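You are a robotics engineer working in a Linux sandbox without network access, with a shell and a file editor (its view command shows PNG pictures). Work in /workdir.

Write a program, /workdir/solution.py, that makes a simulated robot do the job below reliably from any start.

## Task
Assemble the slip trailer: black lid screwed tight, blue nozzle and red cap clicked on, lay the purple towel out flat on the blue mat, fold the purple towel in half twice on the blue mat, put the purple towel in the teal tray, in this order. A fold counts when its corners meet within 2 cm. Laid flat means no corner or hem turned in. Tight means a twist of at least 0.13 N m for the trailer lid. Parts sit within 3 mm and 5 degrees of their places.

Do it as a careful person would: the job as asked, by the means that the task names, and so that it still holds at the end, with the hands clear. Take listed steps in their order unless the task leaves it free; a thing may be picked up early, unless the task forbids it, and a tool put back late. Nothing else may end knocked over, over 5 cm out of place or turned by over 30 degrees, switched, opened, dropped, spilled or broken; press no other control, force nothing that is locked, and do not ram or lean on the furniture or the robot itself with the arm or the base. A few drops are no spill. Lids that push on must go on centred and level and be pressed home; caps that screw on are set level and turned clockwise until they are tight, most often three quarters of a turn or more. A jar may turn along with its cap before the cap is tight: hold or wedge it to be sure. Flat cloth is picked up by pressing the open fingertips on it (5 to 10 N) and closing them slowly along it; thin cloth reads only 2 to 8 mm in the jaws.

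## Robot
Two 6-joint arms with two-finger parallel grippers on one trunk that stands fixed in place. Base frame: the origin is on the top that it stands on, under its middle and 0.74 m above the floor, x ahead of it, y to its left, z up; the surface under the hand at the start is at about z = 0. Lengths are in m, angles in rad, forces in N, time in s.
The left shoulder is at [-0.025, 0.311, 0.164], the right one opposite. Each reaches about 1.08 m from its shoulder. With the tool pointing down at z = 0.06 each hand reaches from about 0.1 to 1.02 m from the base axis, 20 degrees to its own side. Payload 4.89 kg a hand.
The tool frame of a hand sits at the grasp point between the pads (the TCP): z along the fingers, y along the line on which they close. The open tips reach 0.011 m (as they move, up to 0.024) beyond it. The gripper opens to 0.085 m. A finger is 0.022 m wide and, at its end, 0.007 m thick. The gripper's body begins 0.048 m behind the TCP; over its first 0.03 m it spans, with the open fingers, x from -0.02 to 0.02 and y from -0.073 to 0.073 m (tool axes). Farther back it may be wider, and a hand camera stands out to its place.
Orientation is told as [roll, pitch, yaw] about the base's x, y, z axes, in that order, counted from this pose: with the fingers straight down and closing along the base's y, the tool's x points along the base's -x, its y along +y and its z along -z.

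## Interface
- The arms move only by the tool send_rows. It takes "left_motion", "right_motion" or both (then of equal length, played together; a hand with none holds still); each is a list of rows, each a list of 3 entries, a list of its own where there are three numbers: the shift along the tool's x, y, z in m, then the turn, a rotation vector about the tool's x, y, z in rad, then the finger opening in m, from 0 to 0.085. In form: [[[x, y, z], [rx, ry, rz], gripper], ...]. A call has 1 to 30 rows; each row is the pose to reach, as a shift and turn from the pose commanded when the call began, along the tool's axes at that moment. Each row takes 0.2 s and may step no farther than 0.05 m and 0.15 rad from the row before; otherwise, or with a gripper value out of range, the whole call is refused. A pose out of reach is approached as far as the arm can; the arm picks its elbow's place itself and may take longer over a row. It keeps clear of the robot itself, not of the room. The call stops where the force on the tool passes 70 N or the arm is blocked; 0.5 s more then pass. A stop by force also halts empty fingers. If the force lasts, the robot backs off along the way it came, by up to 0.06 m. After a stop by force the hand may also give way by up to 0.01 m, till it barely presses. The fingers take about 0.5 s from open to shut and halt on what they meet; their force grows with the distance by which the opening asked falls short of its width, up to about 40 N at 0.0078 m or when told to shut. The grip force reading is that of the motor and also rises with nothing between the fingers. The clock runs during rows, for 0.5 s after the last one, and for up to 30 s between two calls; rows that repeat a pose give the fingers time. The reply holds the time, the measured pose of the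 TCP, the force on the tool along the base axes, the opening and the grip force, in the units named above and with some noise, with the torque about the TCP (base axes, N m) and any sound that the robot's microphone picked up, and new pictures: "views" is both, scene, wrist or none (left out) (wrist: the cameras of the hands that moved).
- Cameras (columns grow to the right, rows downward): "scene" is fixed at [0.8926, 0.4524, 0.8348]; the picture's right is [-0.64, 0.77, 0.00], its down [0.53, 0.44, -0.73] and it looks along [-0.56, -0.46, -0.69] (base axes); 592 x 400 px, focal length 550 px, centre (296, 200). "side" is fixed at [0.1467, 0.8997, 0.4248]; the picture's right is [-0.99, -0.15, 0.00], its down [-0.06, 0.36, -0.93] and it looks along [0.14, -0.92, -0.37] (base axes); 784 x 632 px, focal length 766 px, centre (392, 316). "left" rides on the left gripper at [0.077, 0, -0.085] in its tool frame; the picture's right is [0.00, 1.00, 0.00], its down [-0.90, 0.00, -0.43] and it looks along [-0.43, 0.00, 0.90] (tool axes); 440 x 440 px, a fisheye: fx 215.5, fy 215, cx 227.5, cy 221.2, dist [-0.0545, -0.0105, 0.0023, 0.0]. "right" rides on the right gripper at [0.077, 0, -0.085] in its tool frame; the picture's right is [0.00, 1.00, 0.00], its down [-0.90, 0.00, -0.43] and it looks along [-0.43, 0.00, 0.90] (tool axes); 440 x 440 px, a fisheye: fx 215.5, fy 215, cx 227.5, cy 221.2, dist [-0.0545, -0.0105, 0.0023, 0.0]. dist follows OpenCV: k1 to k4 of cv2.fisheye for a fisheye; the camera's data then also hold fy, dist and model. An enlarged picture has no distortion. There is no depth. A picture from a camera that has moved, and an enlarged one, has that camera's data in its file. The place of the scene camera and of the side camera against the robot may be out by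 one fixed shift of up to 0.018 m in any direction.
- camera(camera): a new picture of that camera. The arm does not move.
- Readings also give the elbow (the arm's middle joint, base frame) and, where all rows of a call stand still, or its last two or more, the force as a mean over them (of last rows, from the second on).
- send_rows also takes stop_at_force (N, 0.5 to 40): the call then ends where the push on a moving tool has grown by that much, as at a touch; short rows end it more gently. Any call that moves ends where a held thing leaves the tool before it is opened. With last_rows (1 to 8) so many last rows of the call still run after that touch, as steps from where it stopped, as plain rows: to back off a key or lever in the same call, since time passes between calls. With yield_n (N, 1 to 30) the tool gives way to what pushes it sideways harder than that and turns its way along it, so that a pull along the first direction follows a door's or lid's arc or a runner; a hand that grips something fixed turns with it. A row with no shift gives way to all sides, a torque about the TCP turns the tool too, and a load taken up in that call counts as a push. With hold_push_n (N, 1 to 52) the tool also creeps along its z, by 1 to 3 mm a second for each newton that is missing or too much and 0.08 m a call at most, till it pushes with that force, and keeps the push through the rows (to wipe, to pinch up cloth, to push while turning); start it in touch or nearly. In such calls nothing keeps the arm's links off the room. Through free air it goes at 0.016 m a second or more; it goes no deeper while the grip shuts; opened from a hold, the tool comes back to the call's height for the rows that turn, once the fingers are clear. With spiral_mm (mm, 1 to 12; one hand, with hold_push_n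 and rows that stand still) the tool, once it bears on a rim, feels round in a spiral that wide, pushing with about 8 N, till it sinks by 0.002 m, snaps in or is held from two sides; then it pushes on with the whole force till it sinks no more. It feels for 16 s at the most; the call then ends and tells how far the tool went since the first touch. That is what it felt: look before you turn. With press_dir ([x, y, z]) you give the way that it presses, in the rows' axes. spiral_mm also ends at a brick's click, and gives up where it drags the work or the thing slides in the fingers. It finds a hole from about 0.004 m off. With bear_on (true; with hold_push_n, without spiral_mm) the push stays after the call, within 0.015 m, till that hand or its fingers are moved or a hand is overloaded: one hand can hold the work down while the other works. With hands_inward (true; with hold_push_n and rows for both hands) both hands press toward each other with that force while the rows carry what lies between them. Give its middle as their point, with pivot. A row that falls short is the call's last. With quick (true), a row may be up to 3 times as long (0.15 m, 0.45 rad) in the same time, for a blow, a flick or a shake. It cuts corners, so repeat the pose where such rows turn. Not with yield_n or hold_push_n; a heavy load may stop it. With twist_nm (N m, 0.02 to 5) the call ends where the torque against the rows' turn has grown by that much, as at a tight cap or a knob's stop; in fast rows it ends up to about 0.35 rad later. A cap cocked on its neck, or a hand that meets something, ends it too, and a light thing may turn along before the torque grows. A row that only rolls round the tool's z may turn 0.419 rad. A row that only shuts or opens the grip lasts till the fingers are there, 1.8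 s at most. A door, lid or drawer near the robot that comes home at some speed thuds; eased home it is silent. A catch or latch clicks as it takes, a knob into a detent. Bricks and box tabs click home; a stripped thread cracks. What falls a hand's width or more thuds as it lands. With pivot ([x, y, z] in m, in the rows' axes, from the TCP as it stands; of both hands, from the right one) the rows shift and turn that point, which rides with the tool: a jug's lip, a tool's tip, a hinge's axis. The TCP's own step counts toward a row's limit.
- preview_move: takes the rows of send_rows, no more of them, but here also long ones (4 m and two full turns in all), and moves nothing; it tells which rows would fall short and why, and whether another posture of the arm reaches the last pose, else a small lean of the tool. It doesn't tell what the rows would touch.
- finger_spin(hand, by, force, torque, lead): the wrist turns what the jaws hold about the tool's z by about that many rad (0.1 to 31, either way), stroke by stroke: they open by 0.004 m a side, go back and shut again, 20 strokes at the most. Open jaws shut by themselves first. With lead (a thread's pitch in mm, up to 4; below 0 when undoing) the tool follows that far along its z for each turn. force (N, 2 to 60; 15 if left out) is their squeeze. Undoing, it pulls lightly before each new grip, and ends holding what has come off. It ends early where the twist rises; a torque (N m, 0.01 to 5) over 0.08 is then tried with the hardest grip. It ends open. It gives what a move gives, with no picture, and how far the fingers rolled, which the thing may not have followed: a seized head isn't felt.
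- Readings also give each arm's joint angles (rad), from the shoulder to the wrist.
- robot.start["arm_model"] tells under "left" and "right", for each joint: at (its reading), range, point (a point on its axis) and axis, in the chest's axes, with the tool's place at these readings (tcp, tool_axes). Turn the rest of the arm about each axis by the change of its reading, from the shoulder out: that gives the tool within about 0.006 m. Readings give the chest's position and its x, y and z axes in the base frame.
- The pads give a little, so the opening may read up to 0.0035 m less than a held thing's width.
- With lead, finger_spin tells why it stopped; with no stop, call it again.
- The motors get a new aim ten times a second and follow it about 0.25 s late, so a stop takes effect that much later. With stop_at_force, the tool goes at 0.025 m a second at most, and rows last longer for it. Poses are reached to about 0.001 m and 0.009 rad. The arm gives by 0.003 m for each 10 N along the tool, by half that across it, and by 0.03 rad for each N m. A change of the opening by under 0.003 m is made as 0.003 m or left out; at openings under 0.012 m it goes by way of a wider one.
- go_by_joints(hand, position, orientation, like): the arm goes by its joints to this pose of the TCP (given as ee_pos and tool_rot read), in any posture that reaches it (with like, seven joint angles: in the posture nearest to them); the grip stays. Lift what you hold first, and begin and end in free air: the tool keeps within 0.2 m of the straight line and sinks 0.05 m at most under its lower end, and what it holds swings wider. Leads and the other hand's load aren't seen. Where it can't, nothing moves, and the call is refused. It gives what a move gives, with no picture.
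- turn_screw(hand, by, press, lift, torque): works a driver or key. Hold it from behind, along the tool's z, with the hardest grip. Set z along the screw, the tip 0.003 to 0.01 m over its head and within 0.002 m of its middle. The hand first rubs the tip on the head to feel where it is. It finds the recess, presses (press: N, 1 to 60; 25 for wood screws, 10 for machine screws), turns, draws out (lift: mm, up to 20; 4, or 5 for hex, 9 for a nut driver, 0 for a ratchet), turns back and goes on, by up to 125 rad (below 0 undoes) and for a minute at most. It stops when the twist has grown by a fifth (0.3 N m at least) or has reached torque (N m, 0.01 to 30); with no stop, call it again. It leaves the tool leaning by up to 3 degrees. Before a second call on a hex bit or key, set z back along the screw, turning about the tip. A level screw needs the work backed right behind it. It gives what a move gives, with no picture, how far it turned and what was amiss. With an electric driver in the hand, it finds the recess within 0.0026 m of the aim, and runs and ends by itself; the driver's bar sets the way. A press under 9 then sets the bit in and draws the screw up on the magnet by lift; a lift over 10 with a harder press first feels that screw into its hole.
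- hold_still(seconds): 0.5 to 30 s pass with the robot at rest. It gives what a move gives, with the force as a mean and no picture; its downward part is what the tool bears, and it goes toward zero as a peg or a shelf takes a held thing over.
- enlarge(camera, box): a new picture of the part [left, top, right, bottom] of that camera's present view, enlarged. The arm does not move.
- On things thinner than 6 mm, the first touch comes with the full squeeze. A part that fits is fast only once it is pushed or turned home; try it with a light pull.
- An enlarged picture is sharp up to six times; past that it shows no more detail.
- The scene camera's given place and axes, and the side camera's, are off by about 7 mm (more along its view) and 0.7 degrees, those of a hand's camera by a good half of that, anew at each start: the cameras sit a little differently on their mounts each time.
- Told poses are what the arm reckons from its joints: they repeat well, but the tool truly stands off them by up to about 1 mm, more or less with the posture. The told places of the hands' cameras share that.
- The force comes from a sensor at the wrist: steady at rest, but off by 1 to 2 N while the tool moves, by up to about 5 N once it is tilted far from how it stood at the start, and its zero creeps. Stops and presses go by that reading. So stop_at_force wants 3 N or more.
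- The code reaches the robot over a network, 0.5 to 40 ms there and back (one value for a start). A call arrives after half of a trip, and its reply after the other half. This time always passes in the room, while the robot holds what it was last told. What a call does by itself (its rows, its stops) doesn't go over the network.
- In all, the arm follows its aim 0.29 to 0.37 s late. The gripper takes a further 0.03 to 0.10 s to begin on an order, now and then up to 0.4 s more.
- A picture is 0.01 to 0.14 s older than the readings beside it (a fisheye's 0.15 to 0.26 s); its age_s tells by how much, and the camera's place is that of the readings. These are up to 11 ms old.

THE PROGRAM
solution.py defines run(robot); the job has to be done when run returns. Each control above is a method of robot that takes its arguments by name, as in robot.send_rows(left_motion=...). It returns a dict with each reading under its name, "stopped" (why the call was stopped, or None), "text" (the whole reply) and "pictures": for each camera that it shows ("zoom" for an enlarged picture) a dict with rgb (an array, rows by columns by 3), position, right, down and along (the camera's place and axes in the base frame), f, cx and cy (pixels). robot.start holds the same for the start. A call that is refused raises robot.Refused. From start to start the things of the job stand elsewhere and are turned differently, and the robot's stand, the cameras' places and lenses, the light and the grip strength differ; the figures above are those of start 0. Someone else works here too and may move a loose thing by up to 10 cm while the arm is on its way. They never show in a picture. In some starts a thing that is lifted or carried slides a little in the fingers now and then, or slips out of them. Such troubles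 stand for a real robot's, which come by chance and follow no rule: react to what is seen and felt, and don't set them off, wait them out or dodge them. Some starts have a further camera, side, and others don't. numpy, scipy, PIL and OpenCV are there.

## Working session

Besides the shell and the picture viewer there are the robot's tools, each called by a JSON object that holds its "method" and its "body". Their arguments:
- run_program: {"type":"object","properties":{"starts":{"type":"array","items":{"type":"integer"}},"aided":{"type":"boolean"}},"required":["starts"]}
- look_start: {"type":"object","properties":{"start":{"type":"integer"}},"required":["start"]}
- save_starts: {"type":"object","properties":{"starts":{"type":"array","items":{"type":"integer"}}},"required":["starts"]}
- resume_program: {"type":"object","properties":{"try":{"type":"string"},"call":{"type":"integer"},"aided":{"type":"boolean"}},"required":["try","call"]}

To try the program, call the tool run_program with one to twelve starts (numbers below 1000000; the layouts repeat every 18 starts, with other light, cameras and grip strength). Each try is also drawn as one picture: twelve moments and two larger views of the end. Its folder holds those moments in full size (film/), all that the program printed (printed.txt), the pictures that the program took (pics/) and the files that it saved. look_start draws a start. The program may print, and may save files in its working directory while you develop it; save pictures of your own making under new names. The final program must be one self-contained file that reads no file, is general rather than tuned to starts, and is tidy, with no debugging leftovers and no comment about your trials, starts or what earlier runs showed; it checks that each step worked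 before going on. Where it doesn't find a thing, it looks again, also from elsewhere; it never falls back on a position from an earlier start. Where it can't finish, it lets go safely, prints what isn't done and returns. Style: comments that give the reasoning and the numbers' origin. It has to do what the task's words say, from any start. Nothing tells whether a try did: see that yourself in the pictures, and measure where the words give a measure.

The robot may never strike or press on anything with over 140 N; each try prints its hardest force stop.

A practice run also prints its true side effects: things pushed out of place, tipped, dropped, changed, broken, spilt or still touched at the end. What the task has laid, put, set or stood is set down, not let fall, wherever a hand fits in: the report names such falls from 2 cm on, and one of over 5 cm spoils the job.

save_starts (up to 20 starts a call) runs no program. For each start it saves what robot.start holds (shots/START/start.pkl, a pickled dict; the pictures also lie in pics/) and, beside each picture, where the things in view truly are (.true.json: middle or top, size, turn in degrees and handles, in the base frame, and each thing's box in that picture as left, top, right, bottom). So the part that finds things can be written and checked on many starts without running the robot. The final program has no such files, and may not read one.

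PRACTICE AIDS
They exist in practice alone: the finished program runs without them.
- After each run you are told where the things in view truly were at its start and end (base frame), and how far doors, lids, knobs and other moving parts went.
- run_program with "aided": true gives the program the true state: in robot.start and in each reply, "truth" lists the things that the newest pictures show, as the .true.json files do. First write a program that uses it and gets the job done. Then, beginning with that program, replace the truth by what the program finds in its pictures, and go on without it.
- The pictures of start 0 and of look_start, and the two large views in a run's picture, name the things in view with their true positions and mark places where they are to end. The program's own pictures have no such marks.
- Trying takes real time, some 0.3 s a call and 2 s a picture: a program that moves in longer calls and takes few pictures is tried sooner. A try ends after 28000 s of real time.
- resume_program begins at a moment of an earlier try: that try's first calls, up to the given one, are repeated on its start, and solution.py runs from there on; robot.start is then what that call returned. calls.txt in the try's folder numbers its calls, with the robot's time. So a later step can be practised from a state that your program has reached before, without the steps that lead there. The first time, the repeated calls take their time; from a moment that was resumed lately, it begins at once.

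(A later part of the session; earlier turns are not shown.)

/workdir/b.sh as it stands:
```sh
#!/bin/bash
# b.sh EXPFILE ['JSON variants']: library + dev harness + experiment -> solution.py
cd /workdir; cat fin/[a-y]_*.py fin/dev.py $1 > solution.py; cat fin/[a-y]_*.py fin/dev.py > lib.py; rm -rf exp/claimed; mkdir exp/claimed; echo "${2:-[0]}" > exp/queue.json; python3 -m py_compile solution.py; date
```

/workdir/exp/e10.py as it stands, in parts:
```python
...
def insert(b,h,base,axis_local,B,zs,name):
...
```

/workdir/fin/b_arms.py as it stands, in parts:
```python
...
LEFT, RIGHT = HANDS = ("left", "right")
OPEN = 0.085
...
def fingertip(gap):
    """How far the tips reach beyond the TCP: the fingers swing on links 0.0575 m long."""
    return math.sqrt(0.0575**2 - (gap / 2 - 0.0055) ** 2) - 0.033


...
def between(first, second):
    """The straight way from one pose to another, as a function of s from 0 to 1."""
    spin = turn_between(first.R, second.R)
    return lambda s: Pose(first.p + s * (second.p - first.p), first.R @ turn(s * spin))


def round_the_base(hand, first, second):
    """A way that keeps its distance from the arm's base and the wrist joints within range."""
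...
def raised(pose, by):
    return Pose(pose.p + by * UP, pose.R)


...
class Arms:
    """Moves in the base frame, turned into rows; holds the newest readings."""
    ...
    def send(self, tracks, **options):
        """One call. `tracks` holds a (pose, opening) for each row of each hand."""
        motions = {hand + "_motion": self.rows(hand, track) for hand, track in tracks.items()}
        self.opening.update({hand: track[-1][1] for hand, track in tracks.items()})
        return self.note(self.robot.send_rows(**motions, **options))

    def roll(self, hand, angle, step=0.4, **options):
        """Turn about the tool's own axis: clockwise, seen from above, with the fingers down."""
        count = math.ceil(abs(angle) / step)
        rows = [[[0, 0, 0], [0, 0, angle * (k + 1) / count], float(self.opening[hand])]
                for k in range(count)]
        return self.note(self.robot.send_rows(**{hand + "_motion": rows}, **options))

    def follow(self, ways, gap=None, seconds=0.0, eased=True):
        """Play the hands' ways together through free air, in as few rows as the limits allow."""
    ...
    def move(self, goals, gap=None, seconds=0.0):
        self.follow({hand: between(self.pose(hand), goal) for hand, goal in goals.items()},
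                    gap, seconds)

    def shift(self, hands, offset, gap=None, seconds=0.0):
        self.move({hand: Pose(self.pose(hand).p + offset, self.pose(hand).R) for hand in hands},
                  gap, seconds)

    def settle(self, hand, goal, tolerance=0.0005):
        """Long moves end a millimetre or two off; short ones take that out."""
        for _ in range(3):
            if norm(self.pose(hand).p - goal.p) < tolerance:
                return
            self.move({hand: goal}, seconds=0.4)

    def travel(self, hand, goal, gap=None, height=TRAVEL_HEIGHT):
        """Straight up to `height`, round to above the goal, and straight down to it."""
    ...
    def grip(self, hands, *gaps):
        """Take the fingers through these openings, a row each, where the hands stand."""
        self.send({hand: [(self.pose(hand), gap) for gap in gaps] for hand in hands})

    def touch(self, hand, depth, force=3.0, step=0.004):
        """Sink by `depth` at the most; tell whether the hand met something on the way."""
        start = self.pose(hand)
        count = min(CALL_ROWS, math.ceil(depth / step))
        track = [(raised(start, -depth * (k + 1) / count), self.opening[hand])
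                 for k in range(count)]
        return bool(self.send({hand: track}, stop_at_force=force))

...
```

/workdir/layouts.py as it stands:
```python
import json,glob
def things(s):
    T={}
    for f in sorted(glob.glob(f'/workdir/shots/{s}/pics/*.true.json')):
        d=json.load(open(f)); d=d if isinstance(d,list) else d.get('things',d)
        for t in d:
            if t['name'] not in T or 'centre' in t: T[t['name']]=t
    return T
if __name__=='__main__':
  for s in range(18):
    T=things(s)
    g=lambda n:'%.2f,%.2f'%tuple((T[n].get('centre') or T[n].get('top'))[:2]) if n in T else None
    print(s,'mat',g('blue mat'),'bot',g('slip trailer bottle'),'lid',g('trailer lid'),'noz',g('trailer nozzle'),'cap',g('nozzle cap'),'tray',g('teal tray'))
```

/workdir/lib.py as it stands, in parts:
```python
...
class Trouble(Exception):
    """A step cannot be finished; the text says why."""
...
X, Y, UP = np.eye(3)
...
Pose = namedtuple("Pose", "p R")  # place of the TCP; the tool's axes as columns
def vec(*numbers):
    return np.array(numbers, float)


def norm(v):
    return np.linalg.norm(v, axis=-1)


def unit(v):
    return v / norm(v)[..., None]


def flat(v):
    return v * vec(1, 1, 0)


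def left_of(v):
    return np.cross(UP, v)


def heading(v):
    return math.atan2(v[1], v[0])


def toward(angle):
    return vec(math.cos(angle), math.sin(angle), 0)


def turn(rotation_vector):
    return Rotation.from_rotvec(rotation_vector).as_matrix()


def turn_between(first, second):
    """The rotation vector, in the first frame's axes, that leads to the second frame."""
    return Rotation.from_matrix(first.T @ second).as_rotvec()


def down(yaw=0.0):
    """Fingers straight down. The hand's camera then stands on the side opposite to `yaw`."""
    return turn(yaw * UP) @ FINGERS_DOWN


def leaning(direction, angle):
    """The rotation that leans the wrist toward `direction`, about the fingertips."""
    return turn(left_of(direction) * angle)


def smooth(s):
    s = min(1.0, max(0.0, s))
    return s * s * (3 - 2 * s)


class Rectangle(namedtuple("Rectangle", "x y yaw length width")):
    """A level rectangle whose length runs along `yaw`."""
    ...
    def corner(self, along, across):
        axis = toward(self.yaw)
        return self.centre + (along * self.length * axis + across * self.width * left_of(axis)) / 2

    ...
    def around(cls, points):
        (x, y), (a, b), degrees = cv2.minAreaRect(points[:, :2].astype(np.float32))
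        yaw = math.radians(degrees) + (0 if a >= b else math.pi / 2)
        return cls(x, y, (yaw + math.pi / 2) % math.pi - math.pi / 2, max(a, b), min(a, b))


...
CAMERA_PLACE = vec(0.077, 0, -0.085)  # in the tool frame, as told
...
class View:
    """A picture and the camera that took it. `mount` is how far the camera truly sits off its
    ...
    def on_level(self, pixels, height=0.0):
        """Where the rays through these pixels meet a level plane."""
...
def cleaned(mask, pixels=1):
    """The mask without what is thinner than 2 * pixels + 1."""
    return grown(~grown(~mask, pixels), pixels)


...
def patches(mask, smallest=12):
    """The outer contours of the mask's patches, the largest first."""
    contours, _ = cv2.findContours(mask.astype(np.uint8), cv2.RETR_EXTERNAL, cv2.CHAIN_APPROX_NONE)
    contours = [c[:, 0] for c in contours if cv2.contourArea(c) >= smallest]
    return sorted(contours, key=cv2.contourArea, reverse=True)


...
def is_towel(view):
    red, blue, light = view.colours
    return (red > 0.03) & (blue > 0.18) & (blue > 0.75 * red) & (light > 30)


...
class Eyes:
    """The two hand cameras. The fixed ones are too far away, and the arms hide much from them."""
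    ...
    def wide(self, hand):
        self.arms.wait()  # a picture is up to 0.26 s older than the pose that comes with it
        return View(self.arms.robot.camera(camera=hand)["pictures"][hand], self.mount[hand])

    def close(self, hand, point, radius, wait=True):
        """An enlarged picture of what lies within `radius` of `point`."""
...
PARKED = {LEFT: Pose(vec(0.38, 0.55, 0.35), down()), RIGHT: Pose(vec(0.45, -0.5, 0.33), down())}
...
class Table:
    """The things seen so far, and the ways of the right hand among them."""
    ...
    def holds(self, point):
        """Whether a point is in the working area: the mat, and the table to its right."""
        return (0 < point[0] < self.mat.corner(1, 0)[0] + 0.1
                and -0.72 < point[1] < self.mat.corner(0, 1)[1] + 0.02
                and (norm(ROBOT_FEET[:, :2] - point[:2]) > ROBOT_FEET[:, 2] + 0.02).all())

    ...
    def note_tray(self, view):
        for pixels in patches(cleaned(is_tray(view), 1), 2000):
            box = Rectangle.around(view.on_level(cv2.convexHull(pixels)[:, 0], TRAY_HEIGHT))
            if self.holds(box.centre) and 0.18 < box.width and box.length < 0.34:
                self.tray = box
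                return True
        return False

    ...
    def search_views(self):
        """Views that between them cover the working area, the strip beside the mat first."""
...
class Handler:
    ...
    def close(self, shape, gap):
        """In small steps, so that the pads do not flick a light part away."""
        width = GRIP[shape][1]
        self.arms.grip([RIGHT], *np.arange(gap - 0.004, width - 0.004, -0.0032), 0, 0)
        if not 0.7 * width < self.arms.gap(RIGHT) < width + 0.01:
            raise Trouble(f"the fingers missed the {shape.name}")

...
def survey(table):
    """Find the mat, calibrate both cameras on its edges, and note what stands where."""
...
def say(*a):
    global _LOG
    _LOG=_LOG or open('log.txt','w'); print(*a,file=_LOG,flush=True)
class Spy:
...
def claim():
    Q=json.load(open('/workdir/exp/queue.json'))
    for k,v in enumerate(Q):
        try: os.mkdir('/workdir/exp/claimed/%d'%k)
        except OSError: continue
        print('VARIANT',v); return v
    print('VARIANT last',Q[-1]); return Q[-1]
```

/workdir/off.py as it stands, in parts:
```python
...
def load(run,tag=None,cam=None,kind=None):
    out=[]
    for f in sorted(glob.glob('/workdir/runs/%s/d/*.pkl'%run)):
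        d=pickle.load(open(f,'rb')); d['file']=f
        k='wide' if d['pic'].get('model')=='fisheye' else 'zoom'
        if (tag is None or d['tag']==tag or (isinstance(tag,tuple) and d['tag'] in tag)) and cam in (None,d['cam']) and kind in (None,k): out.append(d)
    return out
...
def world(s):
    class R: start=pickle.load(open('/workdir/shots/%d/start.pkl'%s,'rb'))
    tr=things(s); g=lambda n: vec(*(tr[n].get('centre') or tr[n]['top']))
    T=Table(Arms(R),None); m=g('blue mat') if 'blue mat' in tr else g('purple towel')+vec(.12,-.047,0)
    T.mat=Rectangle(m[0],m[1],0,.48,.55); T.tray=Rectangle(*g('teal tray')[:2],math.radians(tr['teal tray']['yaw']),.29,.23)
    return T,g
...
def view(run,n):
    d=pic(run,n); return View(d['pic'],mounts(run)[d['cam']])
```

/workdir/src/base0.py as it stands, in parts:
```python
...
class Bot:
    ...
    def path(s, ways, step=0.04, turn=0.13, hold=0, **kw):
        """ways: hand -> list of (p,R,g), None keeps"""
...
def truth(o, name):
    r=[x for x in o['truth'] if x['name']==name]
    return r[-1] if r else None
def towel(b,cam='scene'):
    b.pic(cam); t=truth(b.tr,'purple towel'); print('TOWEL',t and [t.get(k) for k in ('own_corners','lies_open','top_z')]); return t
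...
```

View /workdir/v/m.png

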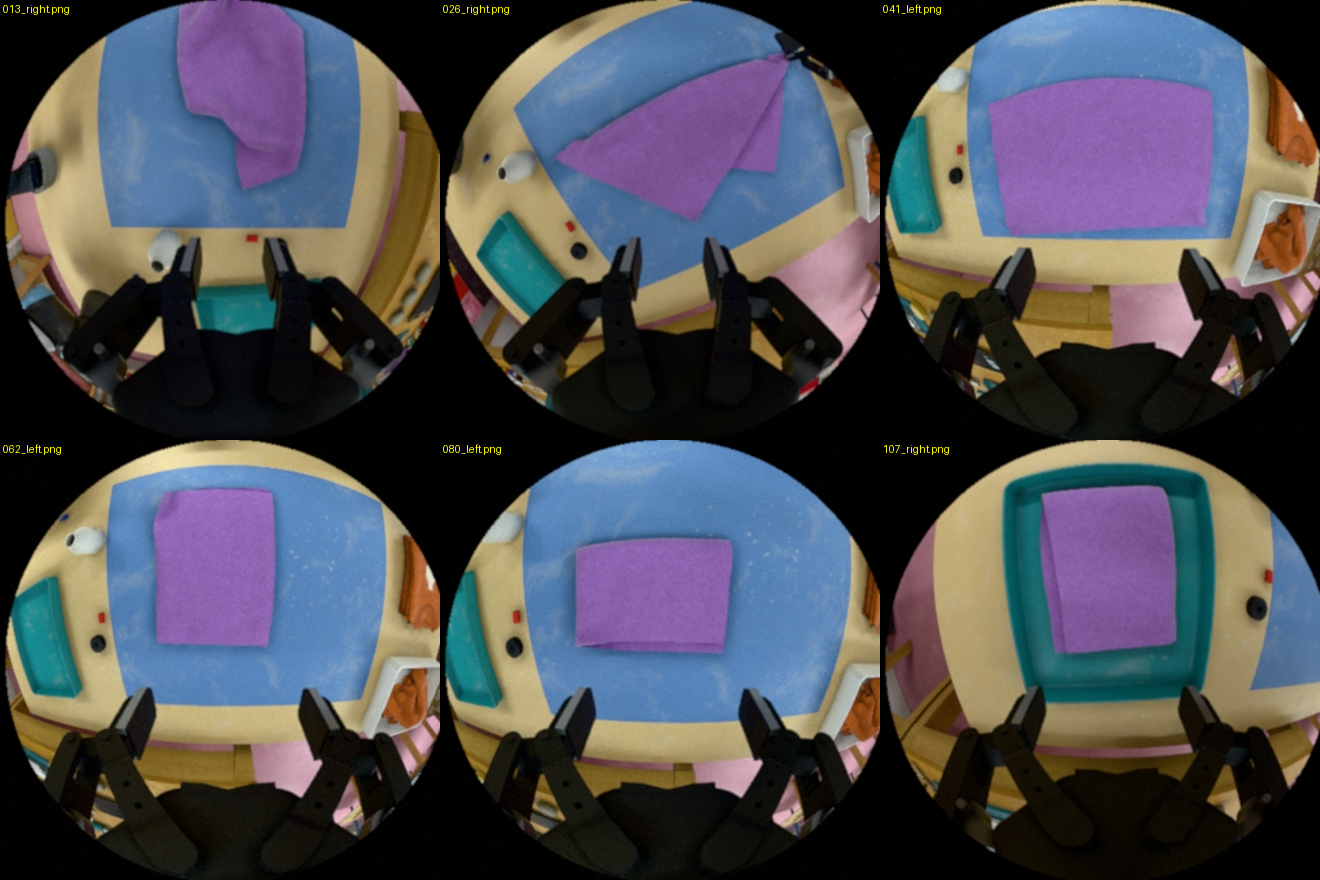

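```bash
cd /workdir && cat > fin/h_cloth.py <<'E'
# ---------------------------------------------------------------------------------------------
# Seeing and holding the towel
# ---------------------------------------------------------------------------------------------

TOWEL_LENGTH, TOWEL_WIDTH, LAYER = 0.397, 0.266, 0.006  # measured in pictures of it lying flat
DIAGONAL = math.hypot(TOWEL_LENGTH, TOWEL_WIDTH)
CLOTH_PUSH = 10  # N; with less the pads slide over a corner instead of gathering it
TIPS = fingertip(0.008)


class Outline:
    """The towel's outline, as points in order."""

    def __init__(self, points):
        self.points = flat(points)
        moments = cv2.moments(points[:, :2].astype(np.float32))
        self.area = moments["m00"]
        self.centre = vec(moments["m10"], moments["m01"], 0) / self.area

    def tip(self, score):
        """The point that scores highest, and the direction in which the cloth points there."""
        tip = self.points[np.argmax(score)]
        # The two hems that leave a corner, followed for 35 mm.
        ring = np.roll(self.points, -np.argmax(score), axis=0) - tip
        ring = ring[norm(ring) > 0.035]
        return tip, -unit(unit(ring[0]) + unit(ring[-1]))

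    def farthest_from(self, point):
        return self.tip(norm(self.points - flat(point)))

    @functools.cached_property
    def corners(self):
        """Near right, near left, far left, far right: where lines through the four sides meet."""
        box = Rectangle.around(self.points)
        ahead = toward((box.yaw + math.pi / 4) % (math.pi / 2) - math.pi / 4)
        lines = []
        for outward in (-left_of(ahead), -ahead, left_of(ahead), ahead):
            out, along = ((self.points - box.centre) @ axis for axis in (outward, left_of(outward)))
            side = self.points[(out > 0) & (abs(along) < 0.75 * along.max())]
            dx, dy, x, y = cv2.fitLine(side[:, :2].astype(np.float32) * 1000, cv2.DIST_HUBER, 0, 0.01, 0.001)[:, 0]
            lines.append(np.cross(vec(x / 1000, y / 1000, 1), vec(dx, dy, 0)))
        crossing = np.cross(lines, np.roll(lines, -1, axis=0))
        return flat(crossing / crossing[:, 2:])

    @property
    def sides(self):
        """The lengths of the near, left, far and right side."""
        return norm(np.roll(self.corners, -1, axis=0) - self.corners)

    @property
    def blunt(self):
        """For each corner, how far the cloth stays short of it."""
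        return norm(self.points - self.corners[:, None]).min(axis=1)


def tips_of(pose):
    return pose.p + TIPS * pose.R[:, 2]


def with_tips_at(point, R):
    return Pose(point - TIPS * R[:, 2], R)


class Pinch(namedtuple("Pinch", "outer outward yaw gap roll layers", defaults=(0.04, 0.0, 0))):
    """A way to take cloth. One fingertip comes down at `outer`, the other `gap` further inward; a
    `roll` lowers the outer one. With `layers`, the inner finger stays while the outer one sweeps
    that many hems up to it. Without, both gather a ridge midway."""

    def pose(self, height):
        R = leaning(self.outward, self.roll) @ down(self.yaw)
        middle = flat(self.outer) + self.gap / 2 * self.inward + height * UP
        return Pose(middle - fingertip(self.gap) * R[:, 2], R)

    @property
    def inward(self):
        return leaning(self.outward, self.roll) @ -self.outward

    def closing(self, pose):
        gaps = (self.gap, self.gap, *np.arange(self.gap - 0.007, 0.0119, -0.007), 0, 0)
        creep = self.inward / 2 if self.layers else 0 * X
        return [(Pose(pose.p + creep * (self.gap - max(gap, 0.004 * self.layers)), pose.R), gap)
                for gap in gaps]


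def ridge_at(point, yaw):
    """The pinch that raises a ridge at this point, running along `yaw`."""
    across = left_of(toward(yaw))
    return Pinch(point + 0.02 * across, across, yaw)


class Cloth:
    """Both hands' work with the towel."""

    def __init__(self, table):
        self.table, self.arms, self.eyes = table, table.arms, table.eyes

    def outline(self, view, height=LAYER / 2):
        for pixels in patches(cleaned(is_towel(view), 1), 300):
            outline = Outline(view.on_level(pixels, height))
            if self.table.holds(outline.centre) and outline.area > 0.008:
                return outline
        raise Trouble("the towel is not to be seen")

    def park(self, *hands):
        for hand in hands:
            self.arms.travel(hand, PARKED[hand], OPEN)

    def look(self, hand, point, height, layers=1):
        """The outline as seen from `height` straight above `point`."""
        self.arms.travel(hand, Pose(flat(point) + height * UP - down() @ CAMERA_PLACE, down()), OPEN)
        return self.outline(self.eyes.wide(hand), LAYER * (layers - 0.5))

    def pinch(self, pinches, top=0.015):
        """Take the cloth, whose upper side lies under `top`."""
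        arms = self.arms
        for hand, pinch in pinches.items():
            arms.travel(hand, pinch.pose(0.08 + top), pinch.gap)
        arms.move({hand: pinch.pose(top) for hand, pinch in pinches.items()}, seconds=1.2)
        for hand, pinch in pinches.items():
            arms.settle(hand, pinch.pose(top), 0.001)
            arms.touch(hand, top + 0.01)
        for group in [pinches] if all(pinch.layers for pinch in pinches.values()) else pinches:
            hands = group if group is pinches else [group]
            arms.send({hand: pinches[hand].closing(arms.pose(hand)) for hand in hands}, hold_push_n=CLOTH_PUSH)
        say('PINCH', {hand: arms.gap(hand) for hand in pinches})
        self.check(pinches)

    def check(self, hands):
        """Shut on nothing, the fingers read under 1 mm; on one layer they read 4 mm."""
        for hand in hands:
            if self.arms.gap(hand) < 0.002:
                raise Trouble(f"the {hand} hand has no hold of the towel")

    def sweep(self, ways, seconds):
        self.arms.follow(ways, seconds=seconds)
        self.check(ways)

    def carry(self, goals, seconds=1.2):
        """At 0.13 m and 0.45 rad a second on average, which hardly sets the towel swinging."""
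        starts = {hand: self.arms.pose(hand) for hand in goals}
        for hand, goal in goals.items():
            seconds = max(seconds, norm(goal.p - starts[hand].p) / 0.13,
                          norm(turn_between(starts[hand].R, goal.R)) / 0.45)
        self.sweep({hand: between(starts[hand], goal) for hand, goal in goals.items()}, seconds)

    def to_height(self, hands, height, offset=np.zeros(3), seconds=1.2):
        poses = {hand: self.arms.pose(hand) for hand in hands}
        self.carry({hand: Pose(flat(pose.p) + offset + height * UP, pose.R)
                    for hand, pose in poses.items()}, seconds)

    def lay(self, hands, run, height, roll=0.0, seconds=5.6, brush=0.3):
        """Lay the hanging cloth down behind the hands as they move by `run` and sink to `height`.

        They sink late, so that the free end brushes the table and trails instead of tucking under.
        A `roll` bends the held end the other way while the free end lands: two layers that bend
        only one way slide 10 mm along each other."""
        starts = {hand: self.arms.pose(hand) for hand in hands}

        def leaned(start, offset, angle):
            return with_tips_at(tips_of(start) + offset, leaning(unit(run), angle) @ start.R)

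        def laying(start, s):
            sunk = min(1.0, s / 0.9)
            drop = (tips_of(start)[2] - height) * (brush * sunk + (1 - brush) * sunk**2.2)
            return leaned(start, s * run - drop * UP, roll * (1 - smooth((s - 0.54) / 0.46)))

        if roll:
            self.sweep({hand: lambda s, start=start: leaned(start, 0, s * roll)
                        for hand, start in starts.items()}, roll / 0.4)
        self.sweep({hand: functools.partial(laying, start) for hand, start in starts.items()}, seconds)

    def release(self, hands):
        self.arms.grip(hands, 0.04, 0.04)
        self.arms.shift(hands, 0.15 * UP)


E
cat > fin/i_towel.py <<'E'
# ---------------------------------------------------------------------------------------------
# Laying the towel out, folding it, and putting it in the tray
# ---------------------------------------------------------------------------------------------

class Towel(Cloth):
    @property
    def origin(self):
        """The mat's middle, or as near it as leaves the left hand room in front of its base."""
        return vec(max(self.table.mat.x, 0.4), min(self.table.mat.y, 0.145), 0)

    # -- laying it out --

    def trail(self, tip, pointing):
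        """Hang the towel from the left hand by this tip and draw it out over the mat. Return the
        tip that then trails behind, and where it points."""
        arms, origin = self.arms, self.origin
        self.pinch({LEFT: ridge_at(tip - 0.02 * pointing, heading(pointing))}, top=0.03)
        self.carry({LEFT: Pose(origin + vec(-0.06, 0.03, 0.52), arms.pose(LEFT).R)})
        self.carry({LEFT: Pose(origin + vec(0, -0.15, 0.52), down(math.pi / 2))})
        self.to_height([LEFT], 0.47)
        start = arms.pose(LEFT)
        self.sweep({LEFT: lambda s: Pose(start.p + vec(0, 0.39 * s, -0.36 * s**1.2), start.R)}, 4)
        arms.travel(RIGHT, Pose(origin + vec(0, -0.16, 0.25), down(-math.pi / 2)), 0.04)
        return self.outline(self.eyes.wide(RIGHT)).farthest_from(arms.pose(LEFT).p)

    def take_diagonal(self):
        """Get two opposite corners into the hands.

        Whatever point the towel hangs by, its lowest point is a corner. If that lies a whole
        diagonal away, the hand has a corner too; if not, it starts anew with the one found."""
        heap = self.look(LEFT, self.table.mat.centre, 0.4)
        tip, pointing = heap.farthest_from(heap.centre)
        for _ in range(3):
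            say('TIP', tip, pointing)
            tip, pointing = self.trail(tip, pointing)
            span = norm(tip - tips_of(self.arms.pose(LEFT)))
            say('TRAIL', tip, pointing, span)
            if span > DIAGONAL - 0.09:
                return self.pinch({RIGHT: ridge_at(tip - 0.022 * pointing, heading(pointing))})
            self.to_height([LEFT], 0.04, 0.03 * Y)
            self.release([LEFT])
            self.park(RIGHT)
        raise Trouble("no corner of the towel was found")

    def take_long_side(self):
        """Laid down by its diagonal, the towel shows its two other corners as peaks. The right
        hand changes over to the one that shares a long side with the left hand's corner."""
        arms, origin = self.arms, self.origin
        self.carry({LEFT: Pose(origin + vec(0.17, 0.22, 0.3), down(math.pi / 2)),
                    RIGHT: Pose(origin + vec(0.17, -0.215, 0.3), down(-math.pi / 2))})
        self.to_height(HANDS, 0.235)
        self.to_height(HANDS, 0.035, -0.24 * X, seconds=3)
        held = flat(arms.pose(LEFT).p) + 0.02 * Y
        self.release([RIGHT])
        arms.travel(RIGHT, Pose(origin + vec(0.05, -0.08, 0.25), down(-0.5)))
        outline = self.outline(self.eyes.wide(RIGHT), LAYER)
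        expected = held + TOWEL_LENGTH / DIAGONAL * vec(TOWEL_WIDTH, -TOWEL_LENGTH, 0)
        near = norm(outline.points - expected) < 0.08
        if not near.any():
            raise Trouble("the towel shows no third corner")
        peak, _ = outline.tip(np.where(near, outline.points @ toward(-0.2), -1))
        hem = unit(peak - held)
        say('PEAK', peak, expected, norm(peak - held))
        self.pinch({RIGHT: Pinch(peak - 0.014 * hem - 0.006 * left_of(hem), left_of(hem), heading(hem), layers=1)})

    def lay_out(self):
        self.park(RIGHT)
        self.take_diagonal()
        self.take_long_side()
        middle = vec(self.table.mat.x - 0.075, self.origin[1], 0.34)
        self.carry({LEFT: Pose(middle + V['W'] * Y, down(math.pi / 4)),
                    RIGHT: Pose(middle - V['W'] * Y, down(-math.pi / 2))})
        self.to_height(HANDS, 0.27)
        self.to_height(HANDS, 0.03, 0.25 * X, seconds=3.6)
        if V.get('spread'):
            for hand in HANDS:
                self.arms.touch(hand, 0.015)
            self.arms.send({hand: [(self.arms.pose(hand), gap) for gap in (0, 0.012, 0.019, 0.026, 0.033, 0.04, 0.04)] for hand in HANDS}, hold_push_n=V['spread'])
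        self.release(HANDS)
        self.park(RIGHT)
        return self.look(LEFT, vec(self.table.mat.x + 0.06, self.origin[1], 0), 0.38)

    # -- folding --

    def fold_first(self, outline):
        """Lift the towel by both ends of its short middle line, so that it folds itself as it
        hangs, and lay it down again toward the right."""
        near, far = (outline.corners[k:k + 2].mean(axis=0) for k in (0, 2))
        along, mat = unit(far - near), self.table.mat
        self.pinch({RIGHT: ridge_at(far - 0.014 * along, heading(along)),
                    LEFT: ridge_at(near + 0.014 * along, heading(along))})
        self.to_height(HANDS, 0.235)
        # Where both arms reach it at ease, and where it is on the mat after either fold.
        place = vec(mat.x - 0.033, np.clip(mat.y - 0.06, -0.03, 0.11), 0)
        half = (norm(far - near) / 2 - 0.014) * X
        self.carry({RIGHT: Pose(place + vec(0, 0.16, 0.225) + half, down()),
                    LEFT: Pose(place + vec(0, 0.16, 0.225) - half, down())})
        self.lay(HANDS, -0.26 * Y, 0.011, roll=V.get('kroll', 0.8))
        self.release(HANDS)
        self.park(RIGHT)
        return self.look(LEFT, place + 0.03 * Y, 0.33, layers=2)

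    def fold_second(self, outline):
        """Take both layers at the near end with both hands and turn them over onto the far end."""
        arms, (crease, corner, far, _) = self.arms, outline.corners
        ahead, hem = unit(far - corner), unit(crease - corner)
        across = -left_of(ahead)
        self.pinch({hand: Pinch(corner + inset * hem - 0.006 * ahead, -ahead, heading(side * across), 0.056, 0.12, 2)
                    for hand, inset, side in ((LEFT, 0.022, 1), (RIGHT, 0.172, -1))}, top=0.026)

        def turning(start, s):
            foot = flat(tips_of(start))
            span = TOWEL_WIDTH - 2 * (foot - corner) @ ahead + V.get('over', 0) / 1000
            place = (foot + ahead * span * (1 - math.cos(math.pi * s)) / 2
                     + UP * (0.006 + 0.032 * s + 0.42 * span * math.sin(math.pi * s)))
            return with_tips_at(place, leaning(ahead, (0.12 + 0.7) * s) @ start.R)

        self.sweep({hand: functools.partial(turning, arms.pose(hand)) for hand in HANDS}, 6)
        arms.send({hand: [(raised(arms.pose(hand), 0.006), 0.045)] * 2 for hand in HANDS})
        arms.shift(HANDS, 0.07 * ahead + 0.03 * UP, seconds=2)
        arms.shift(HANDS, 0.1 * UP)
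        self.park(RIGHT)
        return self.look(LEFT, far + 0.06 * across - 0.04 * ahead, 0.26, layers=4)

    # -- into the tray --

    def find_tray(self, view):
        if not self.table.note_tray(view):
            if not any(map(self.table.note_tray, self.table.search_views())):
                raise Trouble("the tray is nowhere to be seen")

    def put_in_tray(self, outline):
        """Hung by the short side where its four hems lie, the layers cannot slide on each other."""
        arms, table = self.arms, self.table
        _, near, far, crease = outline.corners
        outward, length = left_of(unit(far - near)), norm(far - crease)
        self.park(LEFT)
        spot = far - 0.057 * unit(far - near)
        self.pinch({RIGHT: Pinch(spot + 0.007 * outward, outward, heading(far - near), 0.06, 0.4, 4)}, top=0.03)
        start = arms.pose(RIGHT)
        length -= (spot - tips_of(start)) @ outward
        self.sweep({RIGHT: lambda s: Pose(start.p - outward * (length - 0.03) * s
                                          + UP * (length + 0.02) * math.sin(s * math.pi / 2), start.R)}, 3)
        high = length + table.trailer_top + 0.06
        self.to_height([RIGHT], high + TIPS)

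        def over_tray(height):
            axis = toward(table.tray.yaw)
            place = table.tray.corner(-1, 0) + 0.021 * axis - 0.012 * left_of(axis)
            return with_tips_at(place + height * UP, turn((table.tray.yaw - heading(outward)) * UP) @ start.R)

        self.sweep({RIGHT: round_the_base(RIGHT, arms.pose(RIGHT), over_tray(high))}, 6)
        say('TRAY', table.tray, table.note_tray(self.eyes.wide(RIGHT)), table.tray)
        self.carry({RIGHT: over_tray(high)})
        self.carry({RIGHT: over_tray(length + 0.04)})
        axis = toward(table.tray.yaw)
        self.lay([RIGHT], (length + 0.012) * axis, 0.016, seconds=4.4, brush=0.4)
        # The finger that lies on the towel stays where it is.
        pose = arms.pose(RIGHT)
        opening = leaning(axis, -0.4) @ axis
        arms.send({RIGHT: [(Pose(pose.p + opening * (gap - 0.015) / 2, pose.R), gap) for gap in (0.025, 0.035, 0.045, 0.055, 0.06)]})
        arms.shift([RIGHT], 0.12 * UP + 0.03 * axis)
        return self.look(RIGHT, table.tray.centre + 0.06 * axis, 0.3, layers=4)


E
cat > exp/f4.py <<'E'
V={}
def rel(r,tag):
    t=r.truth['purple towel']; C=np.array(t['own_corners']); k=int(np.argmin(C[:,2])); D=C[:,None]-C[None]
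    say('TRUTH',tag,C.tolist(),t['lies_open'],t['top_z']); return C,t
def show(o): say('OUTLINE',o.corners.tolist(),o.sides,o.blunt,o.area)
def stack(r,tag):
    C,t=rel(r,tag); k=int(np.argmin(C[:,2])); D=C[:,None]-C[None]
    print(tag,r.n,'ref',k,C[k],[(i,*np.round(1e3*(C[i]-C[k])).astype(int).tolist()) for i in range(4) if i!=k],'xy %.1f'%(1e3*norm(D[...,:2]).max()),'top',t['top_z'])
def run(robot):
    r=Spy(robot); a=Arms(r); e=Eyes(a); T=Table(a,e); W=Towel(T); V.update(claim())
    try:
        survey(T); say('SURVEY',T.mat,T.tray,{s.name:p.centre for s,p in T.parts.items()},e.mount); T.trailer_top=0.124
        r.tag='flat'; o=W.lay_out(); show(o); C,t=rel(r,'flat'); d=lambda i,j:round(1e3*norm(C[i]-C[j]))
        print('FLAT',r.n,d(0,1),d(3,2),d(1,2),d(0,3),'diag',d(0,2),d(1,3),t['lies_open'],t['top_z'],'far x',C[:,0].max()-T.mat.x)
        for c in o.corners[2:]: e.close(LEFT,c,0.08,wait=False)
        r.tag='f1'; o=W.fold_first(o); show(o); C,t=rel(r,'f1'); print('F1',r.n,1e3*(C[2]-C[3]),1e3*(C[1]-C[0]))
        e.close(LEFT,o.centre,0.2,wait=False)
        r.tag='f2'; o=W.fold_second(o); show(o); stack(r,'F2')
        e.close(LEFT,o.centre,0.15,wait=False); e.close(LEFT,o.corners[2],0.05,wait=False)
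        r.tag='tray'; o=W.put_in_tray(o); show(o); stack(r,'TRAY')
        e.close(RIGHT,o.centre,0.15,wait=False); print(a.reply['time'])
    except Exception: print(traceback.format_exc()[-700:])
E
./b.sh exp/f4.py '[{"W":0.18},{"W":0.187},{"W":0.18,"spread":6},{"W":0.184,"spread":6}]'
python3 - <<'E'
import sys; sys.path.insert(0,'/workdir')
from off import *
# offline check of the outline code on old pictures
import json
def old(run,n):
    j=json.load(open(f'runs/{run}/pics/{n}.json')); j['rgb']=cv2.imread(f'runs/{run}/pics/{n}.png')[...,::-1].copy(); return View(j)
T,g=world(11); W=Towel(T)
for n,h in (('041_left',.003),('062_left',.009),('080_left',.021)):
    o=W.outline(old('030_start11',n),h); print(o.corners[:,:2].round(3).tolist(),o.sides,o.blunt,o.area)
o=W.outline(old('030_start11','013_right')); print(o.farthest_from(vec(.37,.35,0)))
v=view('043_start5',[int(d['file'][-7:-4]) for d in load('043_start5',cam='left')][0]); T,g=world(5); W=Towel(T); o=W.outline(v); print(o.centre,o.farthest_from(o.centre))
E
```

```text
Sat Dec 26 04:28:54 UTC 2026
[[0.366, -0.087], [0.351, 0.306], [0.613, 0.313], [0.637, -0.07]] [0.393  0.262  0.3838 0.2713] [0.0088 0.0085 0.002  0.0015] 0.10301397345558502
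[[0.237, -0.041], [0.235, 0.15], [0.515, 0.148], [0.508, -0.043]] [0.1908 0.2798 0.1908 0.2703] [0.0101 0.0084 0.0062 0.0015] 0.05214919287254463
[[0.37, -0.036], [0.366, 0.149], [0.51, 0.145], [0.504, -0.046]] [0.1851 0.1441 0.1916 0.1341] [0.002  0.0026 0.0027 0.0042] 0.026062751145831557
(array([ 0.4491, -0.0672,  0.    ]), array([-0.4051, -0.9143, -0.    ]))
[0.2557 0.1102 0.    ] (array([0.3778, 0.1002, 0.    ]), array([ 0.9963,  0.0858, -0.    ]))
```

{"method": "run_program", "body": {"starts": [11,12,15,13,8,6], "aided": true}}

```text
start 11: the program ran to its end; ended at 156 s after 81 calls; force stops 0; side effects: none; picture: runs/044_start11/film.png
truly, at the start (base frame, m): slip trailer bottle middle [0.305, -0.176, 0.042], turned -87.0 degrees; trailer lid middle [0.515, -0.187, 0.013], turned -126.0 degrees; trailer nozzle middle [0.213, -0.283, 0.007], turned -98.0 degrees; nozzle cap middle [0.462, -0.167, 0.008], turned 176.0 degrees; purple towel middle [0.3, 0.172, 0.021], its own corners [[0.219, 0.154, 0.003], [0.323, 0.248, 0.004], [0.432, 0.155, 0.003], [0.239, 0.074, 0.003]], 29% lying open; blue mat top [0.42, 0.125, 0.0], turned -90.0 degrees; teal tray top [0.499, -0.397, 0.004], turned -87.0 degrees; teal tray middle [0.499, -0.397, 0.02], turned 3.0 degrees
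truly, at the end (base frame, m): slip trailer bottle middle [0.305, -0.176, 0.042], turned -87.0 degrees; trailer lid middle [0.515, -0.187, 0.013], turned -126.0 degrees; trailer nozzle middle [0.213, -0.283, 0.007], turned -98.0 degrees; nozzle cap middle [0.462, -0.167, 0.008], turned 176.0 degrees; purple towel middle [0.488, 0.113, 0.003], its own corners [[0.369, -0.096, 0.005], [0.344, 0.301, 0.004], [0.617, 0.317, 0.003], [0.633, -0.067, 0.007]], 98% lying open; blue mat top [0.42, 0.125, 0.0], turned -90.0 degrees; teal tray top [0.499, -0.397, 0.004], turned -87.0 degrees; clay pat middle [0.86, -0.2, 0.134], turned -79.0 degrees; clay pat middle [0.86, -0.275, 0.134], turned -79.0 degrees
truly, parts that move: clay scale tare button slides from 0 (shut) to 2 (open) mm: -0 at the start, -0 to -0 on the way, -0 at the end
VARIANT {'W': 0.187}
FLAT 78 398 384 273 266 diag 482 468 0.98 0.01 far x 0.21211575815950895
^^^^^^^^
                LEFT: ridge_at(near + 0.014 * along, heading(along))})
                ^^^^^^^^^^^^^^^^^^^^^^^^^^^^^^^^^^^^^^^^^^^^^^^^^^^^^^
  File "solution.py", line 1467, in pinch
    arms.travel(hand, pinch.pose(0.08 + top), pinch.gap)
    ~~~~~~~~~~~^^^^^^^^^^^^^^^^^^^^^^^^^^^^^^^^^^^^^^^^^
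  File "solution.py", line 293, in travel
    self.follow({hand: round_the_base(hand, self.pose(hand), at_least(goal, height))}, gap)
    ~~~~~~~~~~~^^^^^^^^^^^^^^^^^^^^^^^^^^^^^^^^^^^^^^^^^^^^^^^^^^^^^^^^^^^^^^^^^^^^^^^^^^^^
  File "solution.py", line 271, in follow
    raise Trouble(f"a move ended early ({stopped or 'out of reach'})")
<run_path>.Trouble: a move ended early (out of reach)

start 12: the program ran to its end; ended at 156 s after 84 calls; force stops 0; side effects: none; picture: runs/044_start12/film.png
truly, at the start (base frame, m): slip trailer bottle middle [0.412, -0.202, 0.042], turned -40.0 degrees; trailer lid middle [0.564, -0.235, 0.013], turned -45.0 degrees; trailer nozzle middle [0.271, -0.261, 0.007], turned 71.0 degrees; nozzle cap middle [0.481, -0.23, 0.008], turned -109.0 degrees; purple towel middle [0.25, 0.122, 0.021], its own corners [[0.169, 0.104, 0.003], [0.273, 0.198, 0.004], [0.382, 0.105, 0.003], [0.189, 0.024, 0.003]], 29% lying open; blue mat top [0.37, 0.075, 0.0], turned -90.0 degrees; teal tray top [0.459, -0.417, 0.004], turned -92.0 degrees; teal tray middle [0.459, -0.417, 0.02], turned -2.0 degrees; round sponge middle [0.82, -0.51, 0.134]; clay pat middle [0.81, -0.25, 0.134], turned -79.0 degrees; clay pat middle [0.81, -0.4, 0.134], turned -81.0 degrees; clay pat middle [0.81, -0.325, 0.134], turned -79.0 degrees
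truly, at the end (base frame, m): slip trailer bottle middle [0.412, -0.202, 0.042], turned -40.0 degrees; trailer lid middle [0.564, -0.235, 0.013], turned -45.0 degrees; trailer nozzle middle [0.271, -0.261, 0.007], turned 71.0 degrees; nozzle cap middle [0.481, -0.23, 0.008], turned -109.0 degrees; purple towel middle [0.434, 0.064, 0.003], its own corners [[0.31, -0.144, 0.003], [0.297, 0.253, 0.01], [0.564, 0.268, 0.007], [0.58, -0.117, 0.006]], 98% lying open; blue mat top [0.37, 0.075, 0.0], turned -90.0 degrees; teal tray top [0.459, -0.417, 0.004], turned -92.0 degrees; clay pat middle [0.81, -0.25, 0.134], turned -79.0 degrees; clay pat middle [0.81, -0.325, 0.134], turned -79.0 degrees
truly, parts that move: clay scale tare button slides from 0 (shut) to 2 (open) mm: -0 at the start, -0 to -0 on the way, -0 at the end
VARIANT last {'W': 0.184, 'spread': 6}
FLAT 81 397 385 267 271 diag 484 466 0.98 0.01 far x 0.20848077960825595
^^^^^^^^
                LEFT: ridge_at(near + 0.014 * along, heading(along))})
                ^^^^^^^^^^^^^^^^^^^^^^^^^^^^^^^^^^^^^^^^^^^^^^^^^^^^^^
  File "solution.py", line 1467, in pinch
    arms.travel(hand, pinch.pose(0.08 + top), pinch.gap)
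    ~~~~~~~~~~~^^^^^^^^^^^^^^^^^^^^^^^^^^^^^^^^^^^^^^^^^
  File "solution.py", line 293, in travel
    self.follow({hand: round_the_base(hand, self.pose(hand), at_least(goal, height))}, gap)
    ~~~~~~~~~~~^^^^^^^^^^^^^^^^^^^^^^^^^^^^^^^^^^^^^^^^^^^^^^^^^^^^^^^^^^^^^^^^^^^^^^^^^^^^
  File "solution.py", line 271, in follow
    raise Trouble(f"a move ended early ({stopped or 'out of reach'})")
<run_path>.Trouble: a move ended early (out of reach)

start 15: the program ran to its end; ended at 163 s after 84 calls; force stops 0; side effects: none; picture: runs/044_start15/film.png
truly, at the start (base frame, m): slip trailer bottle middle [0.119, -0.085, 0.042], turned -110.0 degrees; trailer lid middle [0.21, -0.16, 0.013], turned -161.0 degrees; trailer nozzle middle [0.499, -0.137, 0.007], turned -173.0 degrees; nozzle cap middle [0.309, -0.167, 0.008], turned 119.0 degrees; purple towel middle [0.25, 0.222, 0.021], its own corners [[0.169, 0.204, 0.003], [0.273, 0.298, 0.004], [0.382, 0.205, 0.003], [0.189, 0.125, 0.003]], 29% lying open; blue mat top [0.37, 0.175, 0.0], turned -90.0 degrees; teal tray top [0.315, -0.351, 0.004], turned -80.0 degrees; round sponge middle [0.82, -0.41, 0.134]; clay pat middle [0.81, -0.15, 0.134], turned -79.0 degrees; teal tray middle [0.315, -0.351, 0.02], turned 10.0 degrees; clay pat middle [0.81, -0.3, 0.134], turned -81.0 degrees; clay pat middle [0.81, -0.225, 0.134], turned -79.0 degrees; tile press die tray middle [0.92, -0.612, 0.141], slid to 0.0 (shut 0.0, open 0.115); word stamp middle [0.79, -0.81, 0.149], turned -175.0 degrees
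truly, at the end (base frame, m): slip trailer bottle middle [0.119, -0.085, 0.042], turned -110.0 degrees; trailer lid middle [0.21, -0.16, 0.013], turned -161.0 degrees; trailer nozzle middle [0.499, -0.137, 0.007], turned -173.0 degrees; nozzle cap middle [0.309, -0.167, 0.008], turned 119.0 degrees; purple towel middle [0.434, 0.135, 0.003], its own corners [[0.319, -0.076, 0.003], [0.293, 0.321, 0.004], [0.558, 0.343, 0.006], [0.58, -0.042, 0.006]], 97% lying open; blue mat top [0.37, 0.175, 0.0], turned -90.0 degrees; teal tray top [0.315, -0.351, 0.004], turned -80.0 degrees; clay pat middle [0.81, -0.15, 0.134], turned -79.0 degrees; clay pat middle [0.81, -0.225, 0.134], turned -79.0 degrees
truly, parts that move: tile press die tray slides from 0 (shut) to 115 (open) mm: 0 at the start, 0 to 0 on the way, 0 at the end; clay scale tare button slides from 0 (shut) to 2 (open) mm: -0 at the start, -0 to -0 on the way, -0 at the end
VARIANT {'W': 0.18, 'spread': 6}
FLAT 81 398 386 266 263 diag 482 463 0.97 0.016 far x 0.2102320829280267
^^^^^^^^
                LEFT: ridge_at(near + 0.014 * along, heading(along))})
                ^^^^^^^^^^^^^^^^^^^^^^^^^^^^^^^^^^^^^^^^^^^^^^^^^^^^^^
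  File "solution.py", line 1467, in pinch
    arms.travel(hand, pinch.pose(0.08 + top), pinch.gap)
    ~~~~~~~~~~~^^^^^^^^^^^^^^^^^^^^^^^^^^^^^^^^^^^^^^^^^
  File "solution.py", line 293, in travel
    self.follow({hand: round_the_base(hand, self.pose(hand), at_least(goal, height))}, gap)
    ~~~~~~~~~~~^^^^^^^^^^^^^^^^^^^^^^^^^^^^^^^^^^^^^^^^^^^^^^^^^^^^^^^^^^^^^^^^^^^^^^^^^^^^
  File "solution.py", line 271, in follow
    raise Trouble(f"a move ended early ({stopped or 'out of reach'})")
<run_path>.Trouble: a move ended early (out of reach)

start 13: the program ran to its end; ended at 157 s after 81 calls; force stops 0; side effects: none; picture: runs/044_start13/film.png
truly, at the start (base frame, m): slip trailer bottle middle [0.547, -0.265, 0.042], turned -45.0 degrees; trailer lid middle [0.442, -0.273, 0.013], turned -2.0 degrees; trailer nozzle middle [0.277, -0.293, 0.007], turned -9.0 degrees; nozzle cap middle [0.166, -0.289, 0.008], turned -148.0 degrees; purple towel middle [0.25, 0.072, 0.021], its own corners [[0.169, 0.054, 0.003], [0.273, 0.148, 0.004], [0.382, 0.055, 0.003], [0.189, -0.025, 0.003]], 29% lying open; blue mat top [0.37, 0.025, 0.0], turned -90.0 degrees; teal tray top [0.312, -0.505, 0.004], turned -89.0 degrees; clay pat middle [0.81, -0.3, 0.134], turned -79.0 degrees; clay pat middle [0.81, -0.375, 0.134], turned -79.0 degrees; clay pat middle [0.81, -0.45, 0.134], turned -81.0 degrees; clay scale tare button middle [0.945, -0.324, 0.139], slid to -0.0 (shut 0.0, open 0.002); round sponge middle [0.82, -0.56, 0.134]; clay scale middle [1.0, -0.41, 0.129], turned 180.0 degrees
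truly, at the end (base frame, m): slip trailer bottle middle [0.547, -0.265, 0.042], turned -45.0 degrees; trailer lid middle [0.442, -0.273, 0.013], turned -2.0 degrees; trailer nozzle middle [0.277, -0.293, 0.007], turned -9.0 degrees; nozzle cap middle [0.166, -0.289, 0.008], turned -148.0 degrees; purple towel middle [0.438, 0.015, 0.004], its own corners [[0.354, -0.194, 0.003], [0.329, 0.201, 0.003], [0.563, 0.22, 0.01], [0.583, -0.163, 0.006]], 90% lying open; blue mat top [0.37, 0.025, 0.0], turned -90.0 degrees; teal tray top [0.312, -0.505, 0.004], turned -89.0 degrees; clay pat middle [0.81, -0.3, 0.134], turned -79.0 degrees; clay pat middle [0.81, -0.375, 0.134], turned -79.0 degrees
truly, parts that move: clay scale tare button slides from 0 (shut) to 2 (open) mm: -0 at the start, -0 to -0 on the way, -0 at the end
VARIANT {'W': 0.18}
FLAT 78 396 384 235 231 diag 464 444 0.9 0.014 far x 0.2120065426045598
^^^^^^^^
                LEFT: ridge_at(near + 0.014 * along, heading(along))})
                ^^^^^^^^^^^^^^^^^^^^^^^^^^^^^^^^^^^^^^^^^^^^^^^^^^^^^^
  File "solution.py", line 1467, in pinch
    arms.travel(hand, pinch.pose(0.08 + top), pinch.gap)
    ~~~~~~~~~~~^^^^^^^^^^^^^^^^^^^^^^^^^^^^^^^^^^^^^^^^^
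  File "solution.py", line 293, in travel
    self.follow({hand: round_the_base(hand, self.pose(hand), at_least(goal, height))}, gap)
    ~~~~~~~~~~~^^^^^^^^^^^^^^^^^^^^^^^^^^^^^^^^^^^^^^^^^^^^^^^^^^^^^^^^^^^^^^^^^^^^^^^^^^^^
  File "solution.py", line 271, in follow
    raise Trouble(f"a move ended early ({stopped or 'out of reach'})")
<run_path>.Trouble: a move ended early (out of reach)

start 8: the program ran to its end; ended at 164 s after 84 calls; force stops 0; side effects: none; picture: runs/044_start8/film.png
truly, at the start (base frame, m): slip trailer bottle middle [0.584, -0.116, 0.042], turned 92.0 degrees; trailer lid middle [0.16, -0.069, 0.013], turned 109.0 degrees; trailer nozzle middle [0.245, -0.153, 0.007], turned -60.0 degrees; nozzle cap middle [0.453, -0.114, 0.008], turned -153.0 degrees; purple towel middle [0.3, 0.222, 0.021], its own corners [[0.219, 0.204, 0.003], [0.323, 0.298, 0.004], [0.432, 0.205, 0.003], [0.239, 0.124, 0.003]], 29% lying open; blue mat top [0.42, 0.175, 0.0], turned -90.0 degrees; teal tray top [0.527, -0.344, 0.004], turned -116.0 degrees; teal tray middle [0.527, -0.344, 0.02], turned -26.0 degrees; clay pat middle [0.86, -0.15, 0.134], turned -79.0 degrees; round sponge middle [0.87, -0.41, 0.134]; clay pat middle [0.86, -0.3, 0.134], turned -81.0 degrees; clay pat middle [0.86, -0.225, 0.134], turned -79.0 degrees
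truly, at the end (base frame, m): slip trailer bottle middle [0.584, -0.116, 0.042], turned 92.0 degrees; trailer lid middle [0.16, -0.069, 0.013], turned 109.0 degrees; trailer nozzle middle [0.245, -0.153, 0.007], turned -60.0 degrees; nozzle cap middle [0.453, -0.114, 0.008], turned -153.0 degrees; purple towel middle [0.48, 0.134, 0.003], its own corners [[0.358, -0.073, 0.003], [0.34, 0.324, 0.003], [0.611, 0.335, 0.005], [0.625, -0.05, 0.009]], 99% lying open; blue mat top [0.42, 0.175, 0.0], turned -90.0 degrees; teal tray top [0.527, -0.344, 0.004], turned -116.0 degrees; clay pat middle [0.86, -0.15, 0.134], turned -79.0 degrees; clay pat middle [0.86, -0.225, 0.134], turned -79.0 degrees
truly, parts that move: clay scale tare button slides from 0 (shut) to 2 (open) mm: -0 at the start, -0 to -0 on the way, -0 at the end
VARIANT {'W': 0.184, 'spread': 6}
FLAT 81 397 385 271 268 diag 480 470 0.99 0.009 far x 0.2068870993660487
^^^^^^^^
                LEFT: ridge_at(near + 0.014 * along, heading(along))})
                ^^^^^^^^^^^^^^^^^^^^^^^^^^^^^^^^^^^^^^^^^^^^^^^^^^^^^^
  File "solution.py", line 1467, in pinch
    arms.travel(hand, pinch.pose(0.08 + top), pinch.gap)
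    ~~~~~~~~~~~^^^^^^^^^^^^^^^^^^^^^^^^^^^^^^^^^^^^^^^^^
  File "solution.py", line 293, in travel
    self.follow({hand: round_the_base(hand, self.pose(hand), at_least(goal, height))}, gap)
    ~~~~~~~~~~~^^^^^^^^^^^^^^^^^^^^^^^^^^^^^^^^^^^^^^^^^^^^^^^^^^^^^^^^^^^^^^^^^^^^^^^^^^^^
  File "solution.py", line 271, in follow
    raise Trouble(f"a move ended early ({stopped or 'out of reach'})")
<run_path>.Trouble: a move ended early (out of reach)

start 6: the program ran to its end; ended at 165 s after 84 calls; force stops 0; side effects: none; picture: runs/044_start6/film.png
truly, at the start (base frame, m): slip trailer bottle middle [0.625, -0.283, 0.042], turned 106.0 degrees; trailer lid middle [0.452, -0.262, 0.013], turned 144.0 degrees; trailer nozzle middle [0.363, -0.27, 0.007], turned 154.0 degrees; nozzle cap middle [0.515, -0.31, 0.008], turned 6.0 degrees; purple towel middle [0.3, 0.072, 0.021], its own corners [[0.219, 0.054, 0.003], [0.323, 0.148, 0.004], [0.432, 0.055, 0.003], [0.239, -0.026, 0.003]], 29% lying open; blue mat top [0.42, 0.025, 0.0], turned -90.0 degrees; teal tray top [0.343, -0.499, 0.004], turned -71.0 degrees; teal tray middle [0.343, -0.499, 0.02], turned 19.0 degrees; clay pat middle [0.86, -0.45, 0.134], turned -81.0 degrees
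truly, at the end (base frame, m): slip trailer bottle middle [0.625, -0.283, 0.042], turned 106.0 degrees; trailer lid middle [0.452, -0.262, 0.013], turned 144.0 degrees; trailer nozzle middle [0.363, -0.27, 0.007], turned 154.0 degrees; nozzle cap middle [0.515, -0.31, 0.008], turned 6.0 degrees; purple towel middle [0.487, 0.014, 0.003], its own corners [[0.372, -0.196, 0.003], [0.343, 0.2, 0.003], [0.611, 0.22, 0.005], [0.636, -0.162, 0.006]], 98% lying open; blue mat top [0.42, 0.025, 0.0], turned -90.0 degrees; teal tray top [0.343, -0.499, 0.004], turned -71.0 degrees; clay pat middle [0.86, -0.3, 0.134], turned -79.0 degrees; clay pat middle [0.86, -0.375, 0.134], turned -79.0 degrees
truly, parts that move: clay scale tare button slides from 0 (shut) to 2 (open) mm: -0 at the start, -0 to -0 on the way, -0 at the end
VARIANT last {'W': 0.184, 'spread': 6}
FLAT 81 397 383 269 266 diag 480 466 0.98 0.013 far x 0.2149963238367344
^^^^^^^^
                LEFT: ridge_at(near + 0.014 * along, heading(along))})
                ^^^^^^^^^^^^^^^^^^^^^^^^^^^^^^^^^^^^^^^^^^^^^^^^^^^^^^
  File "solution.py", line 1467, in pinch
    arms.travel(hand, pinch.pose(0.08 + top), pinch.gap)
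    ~~~~~~~~~~~^^^^^^^^^^^^^^^^^^^^^^^^^^^^^^^^^^^^^^^^^
  File "solution.py", line 293, in travel
    self.follow({hand: round_the_base(hand, self.pose(hand), at_least(goal, height))}, gap)
    ~~~~~~~~~~~^^^^^^^^^^^^^^^^^^^^^^^^^^^^^^^^^^^^^^^^^^^^^^^^^^^^^^^^^^^^^^^^^^^^^^^^^^^^
  File "solution.py", line 271, in follow
    raise Trouble(f"a move ended early ({stopped or 'out of reach'})")
<run_path>.Trouble: a move ended early (out of reach)
```

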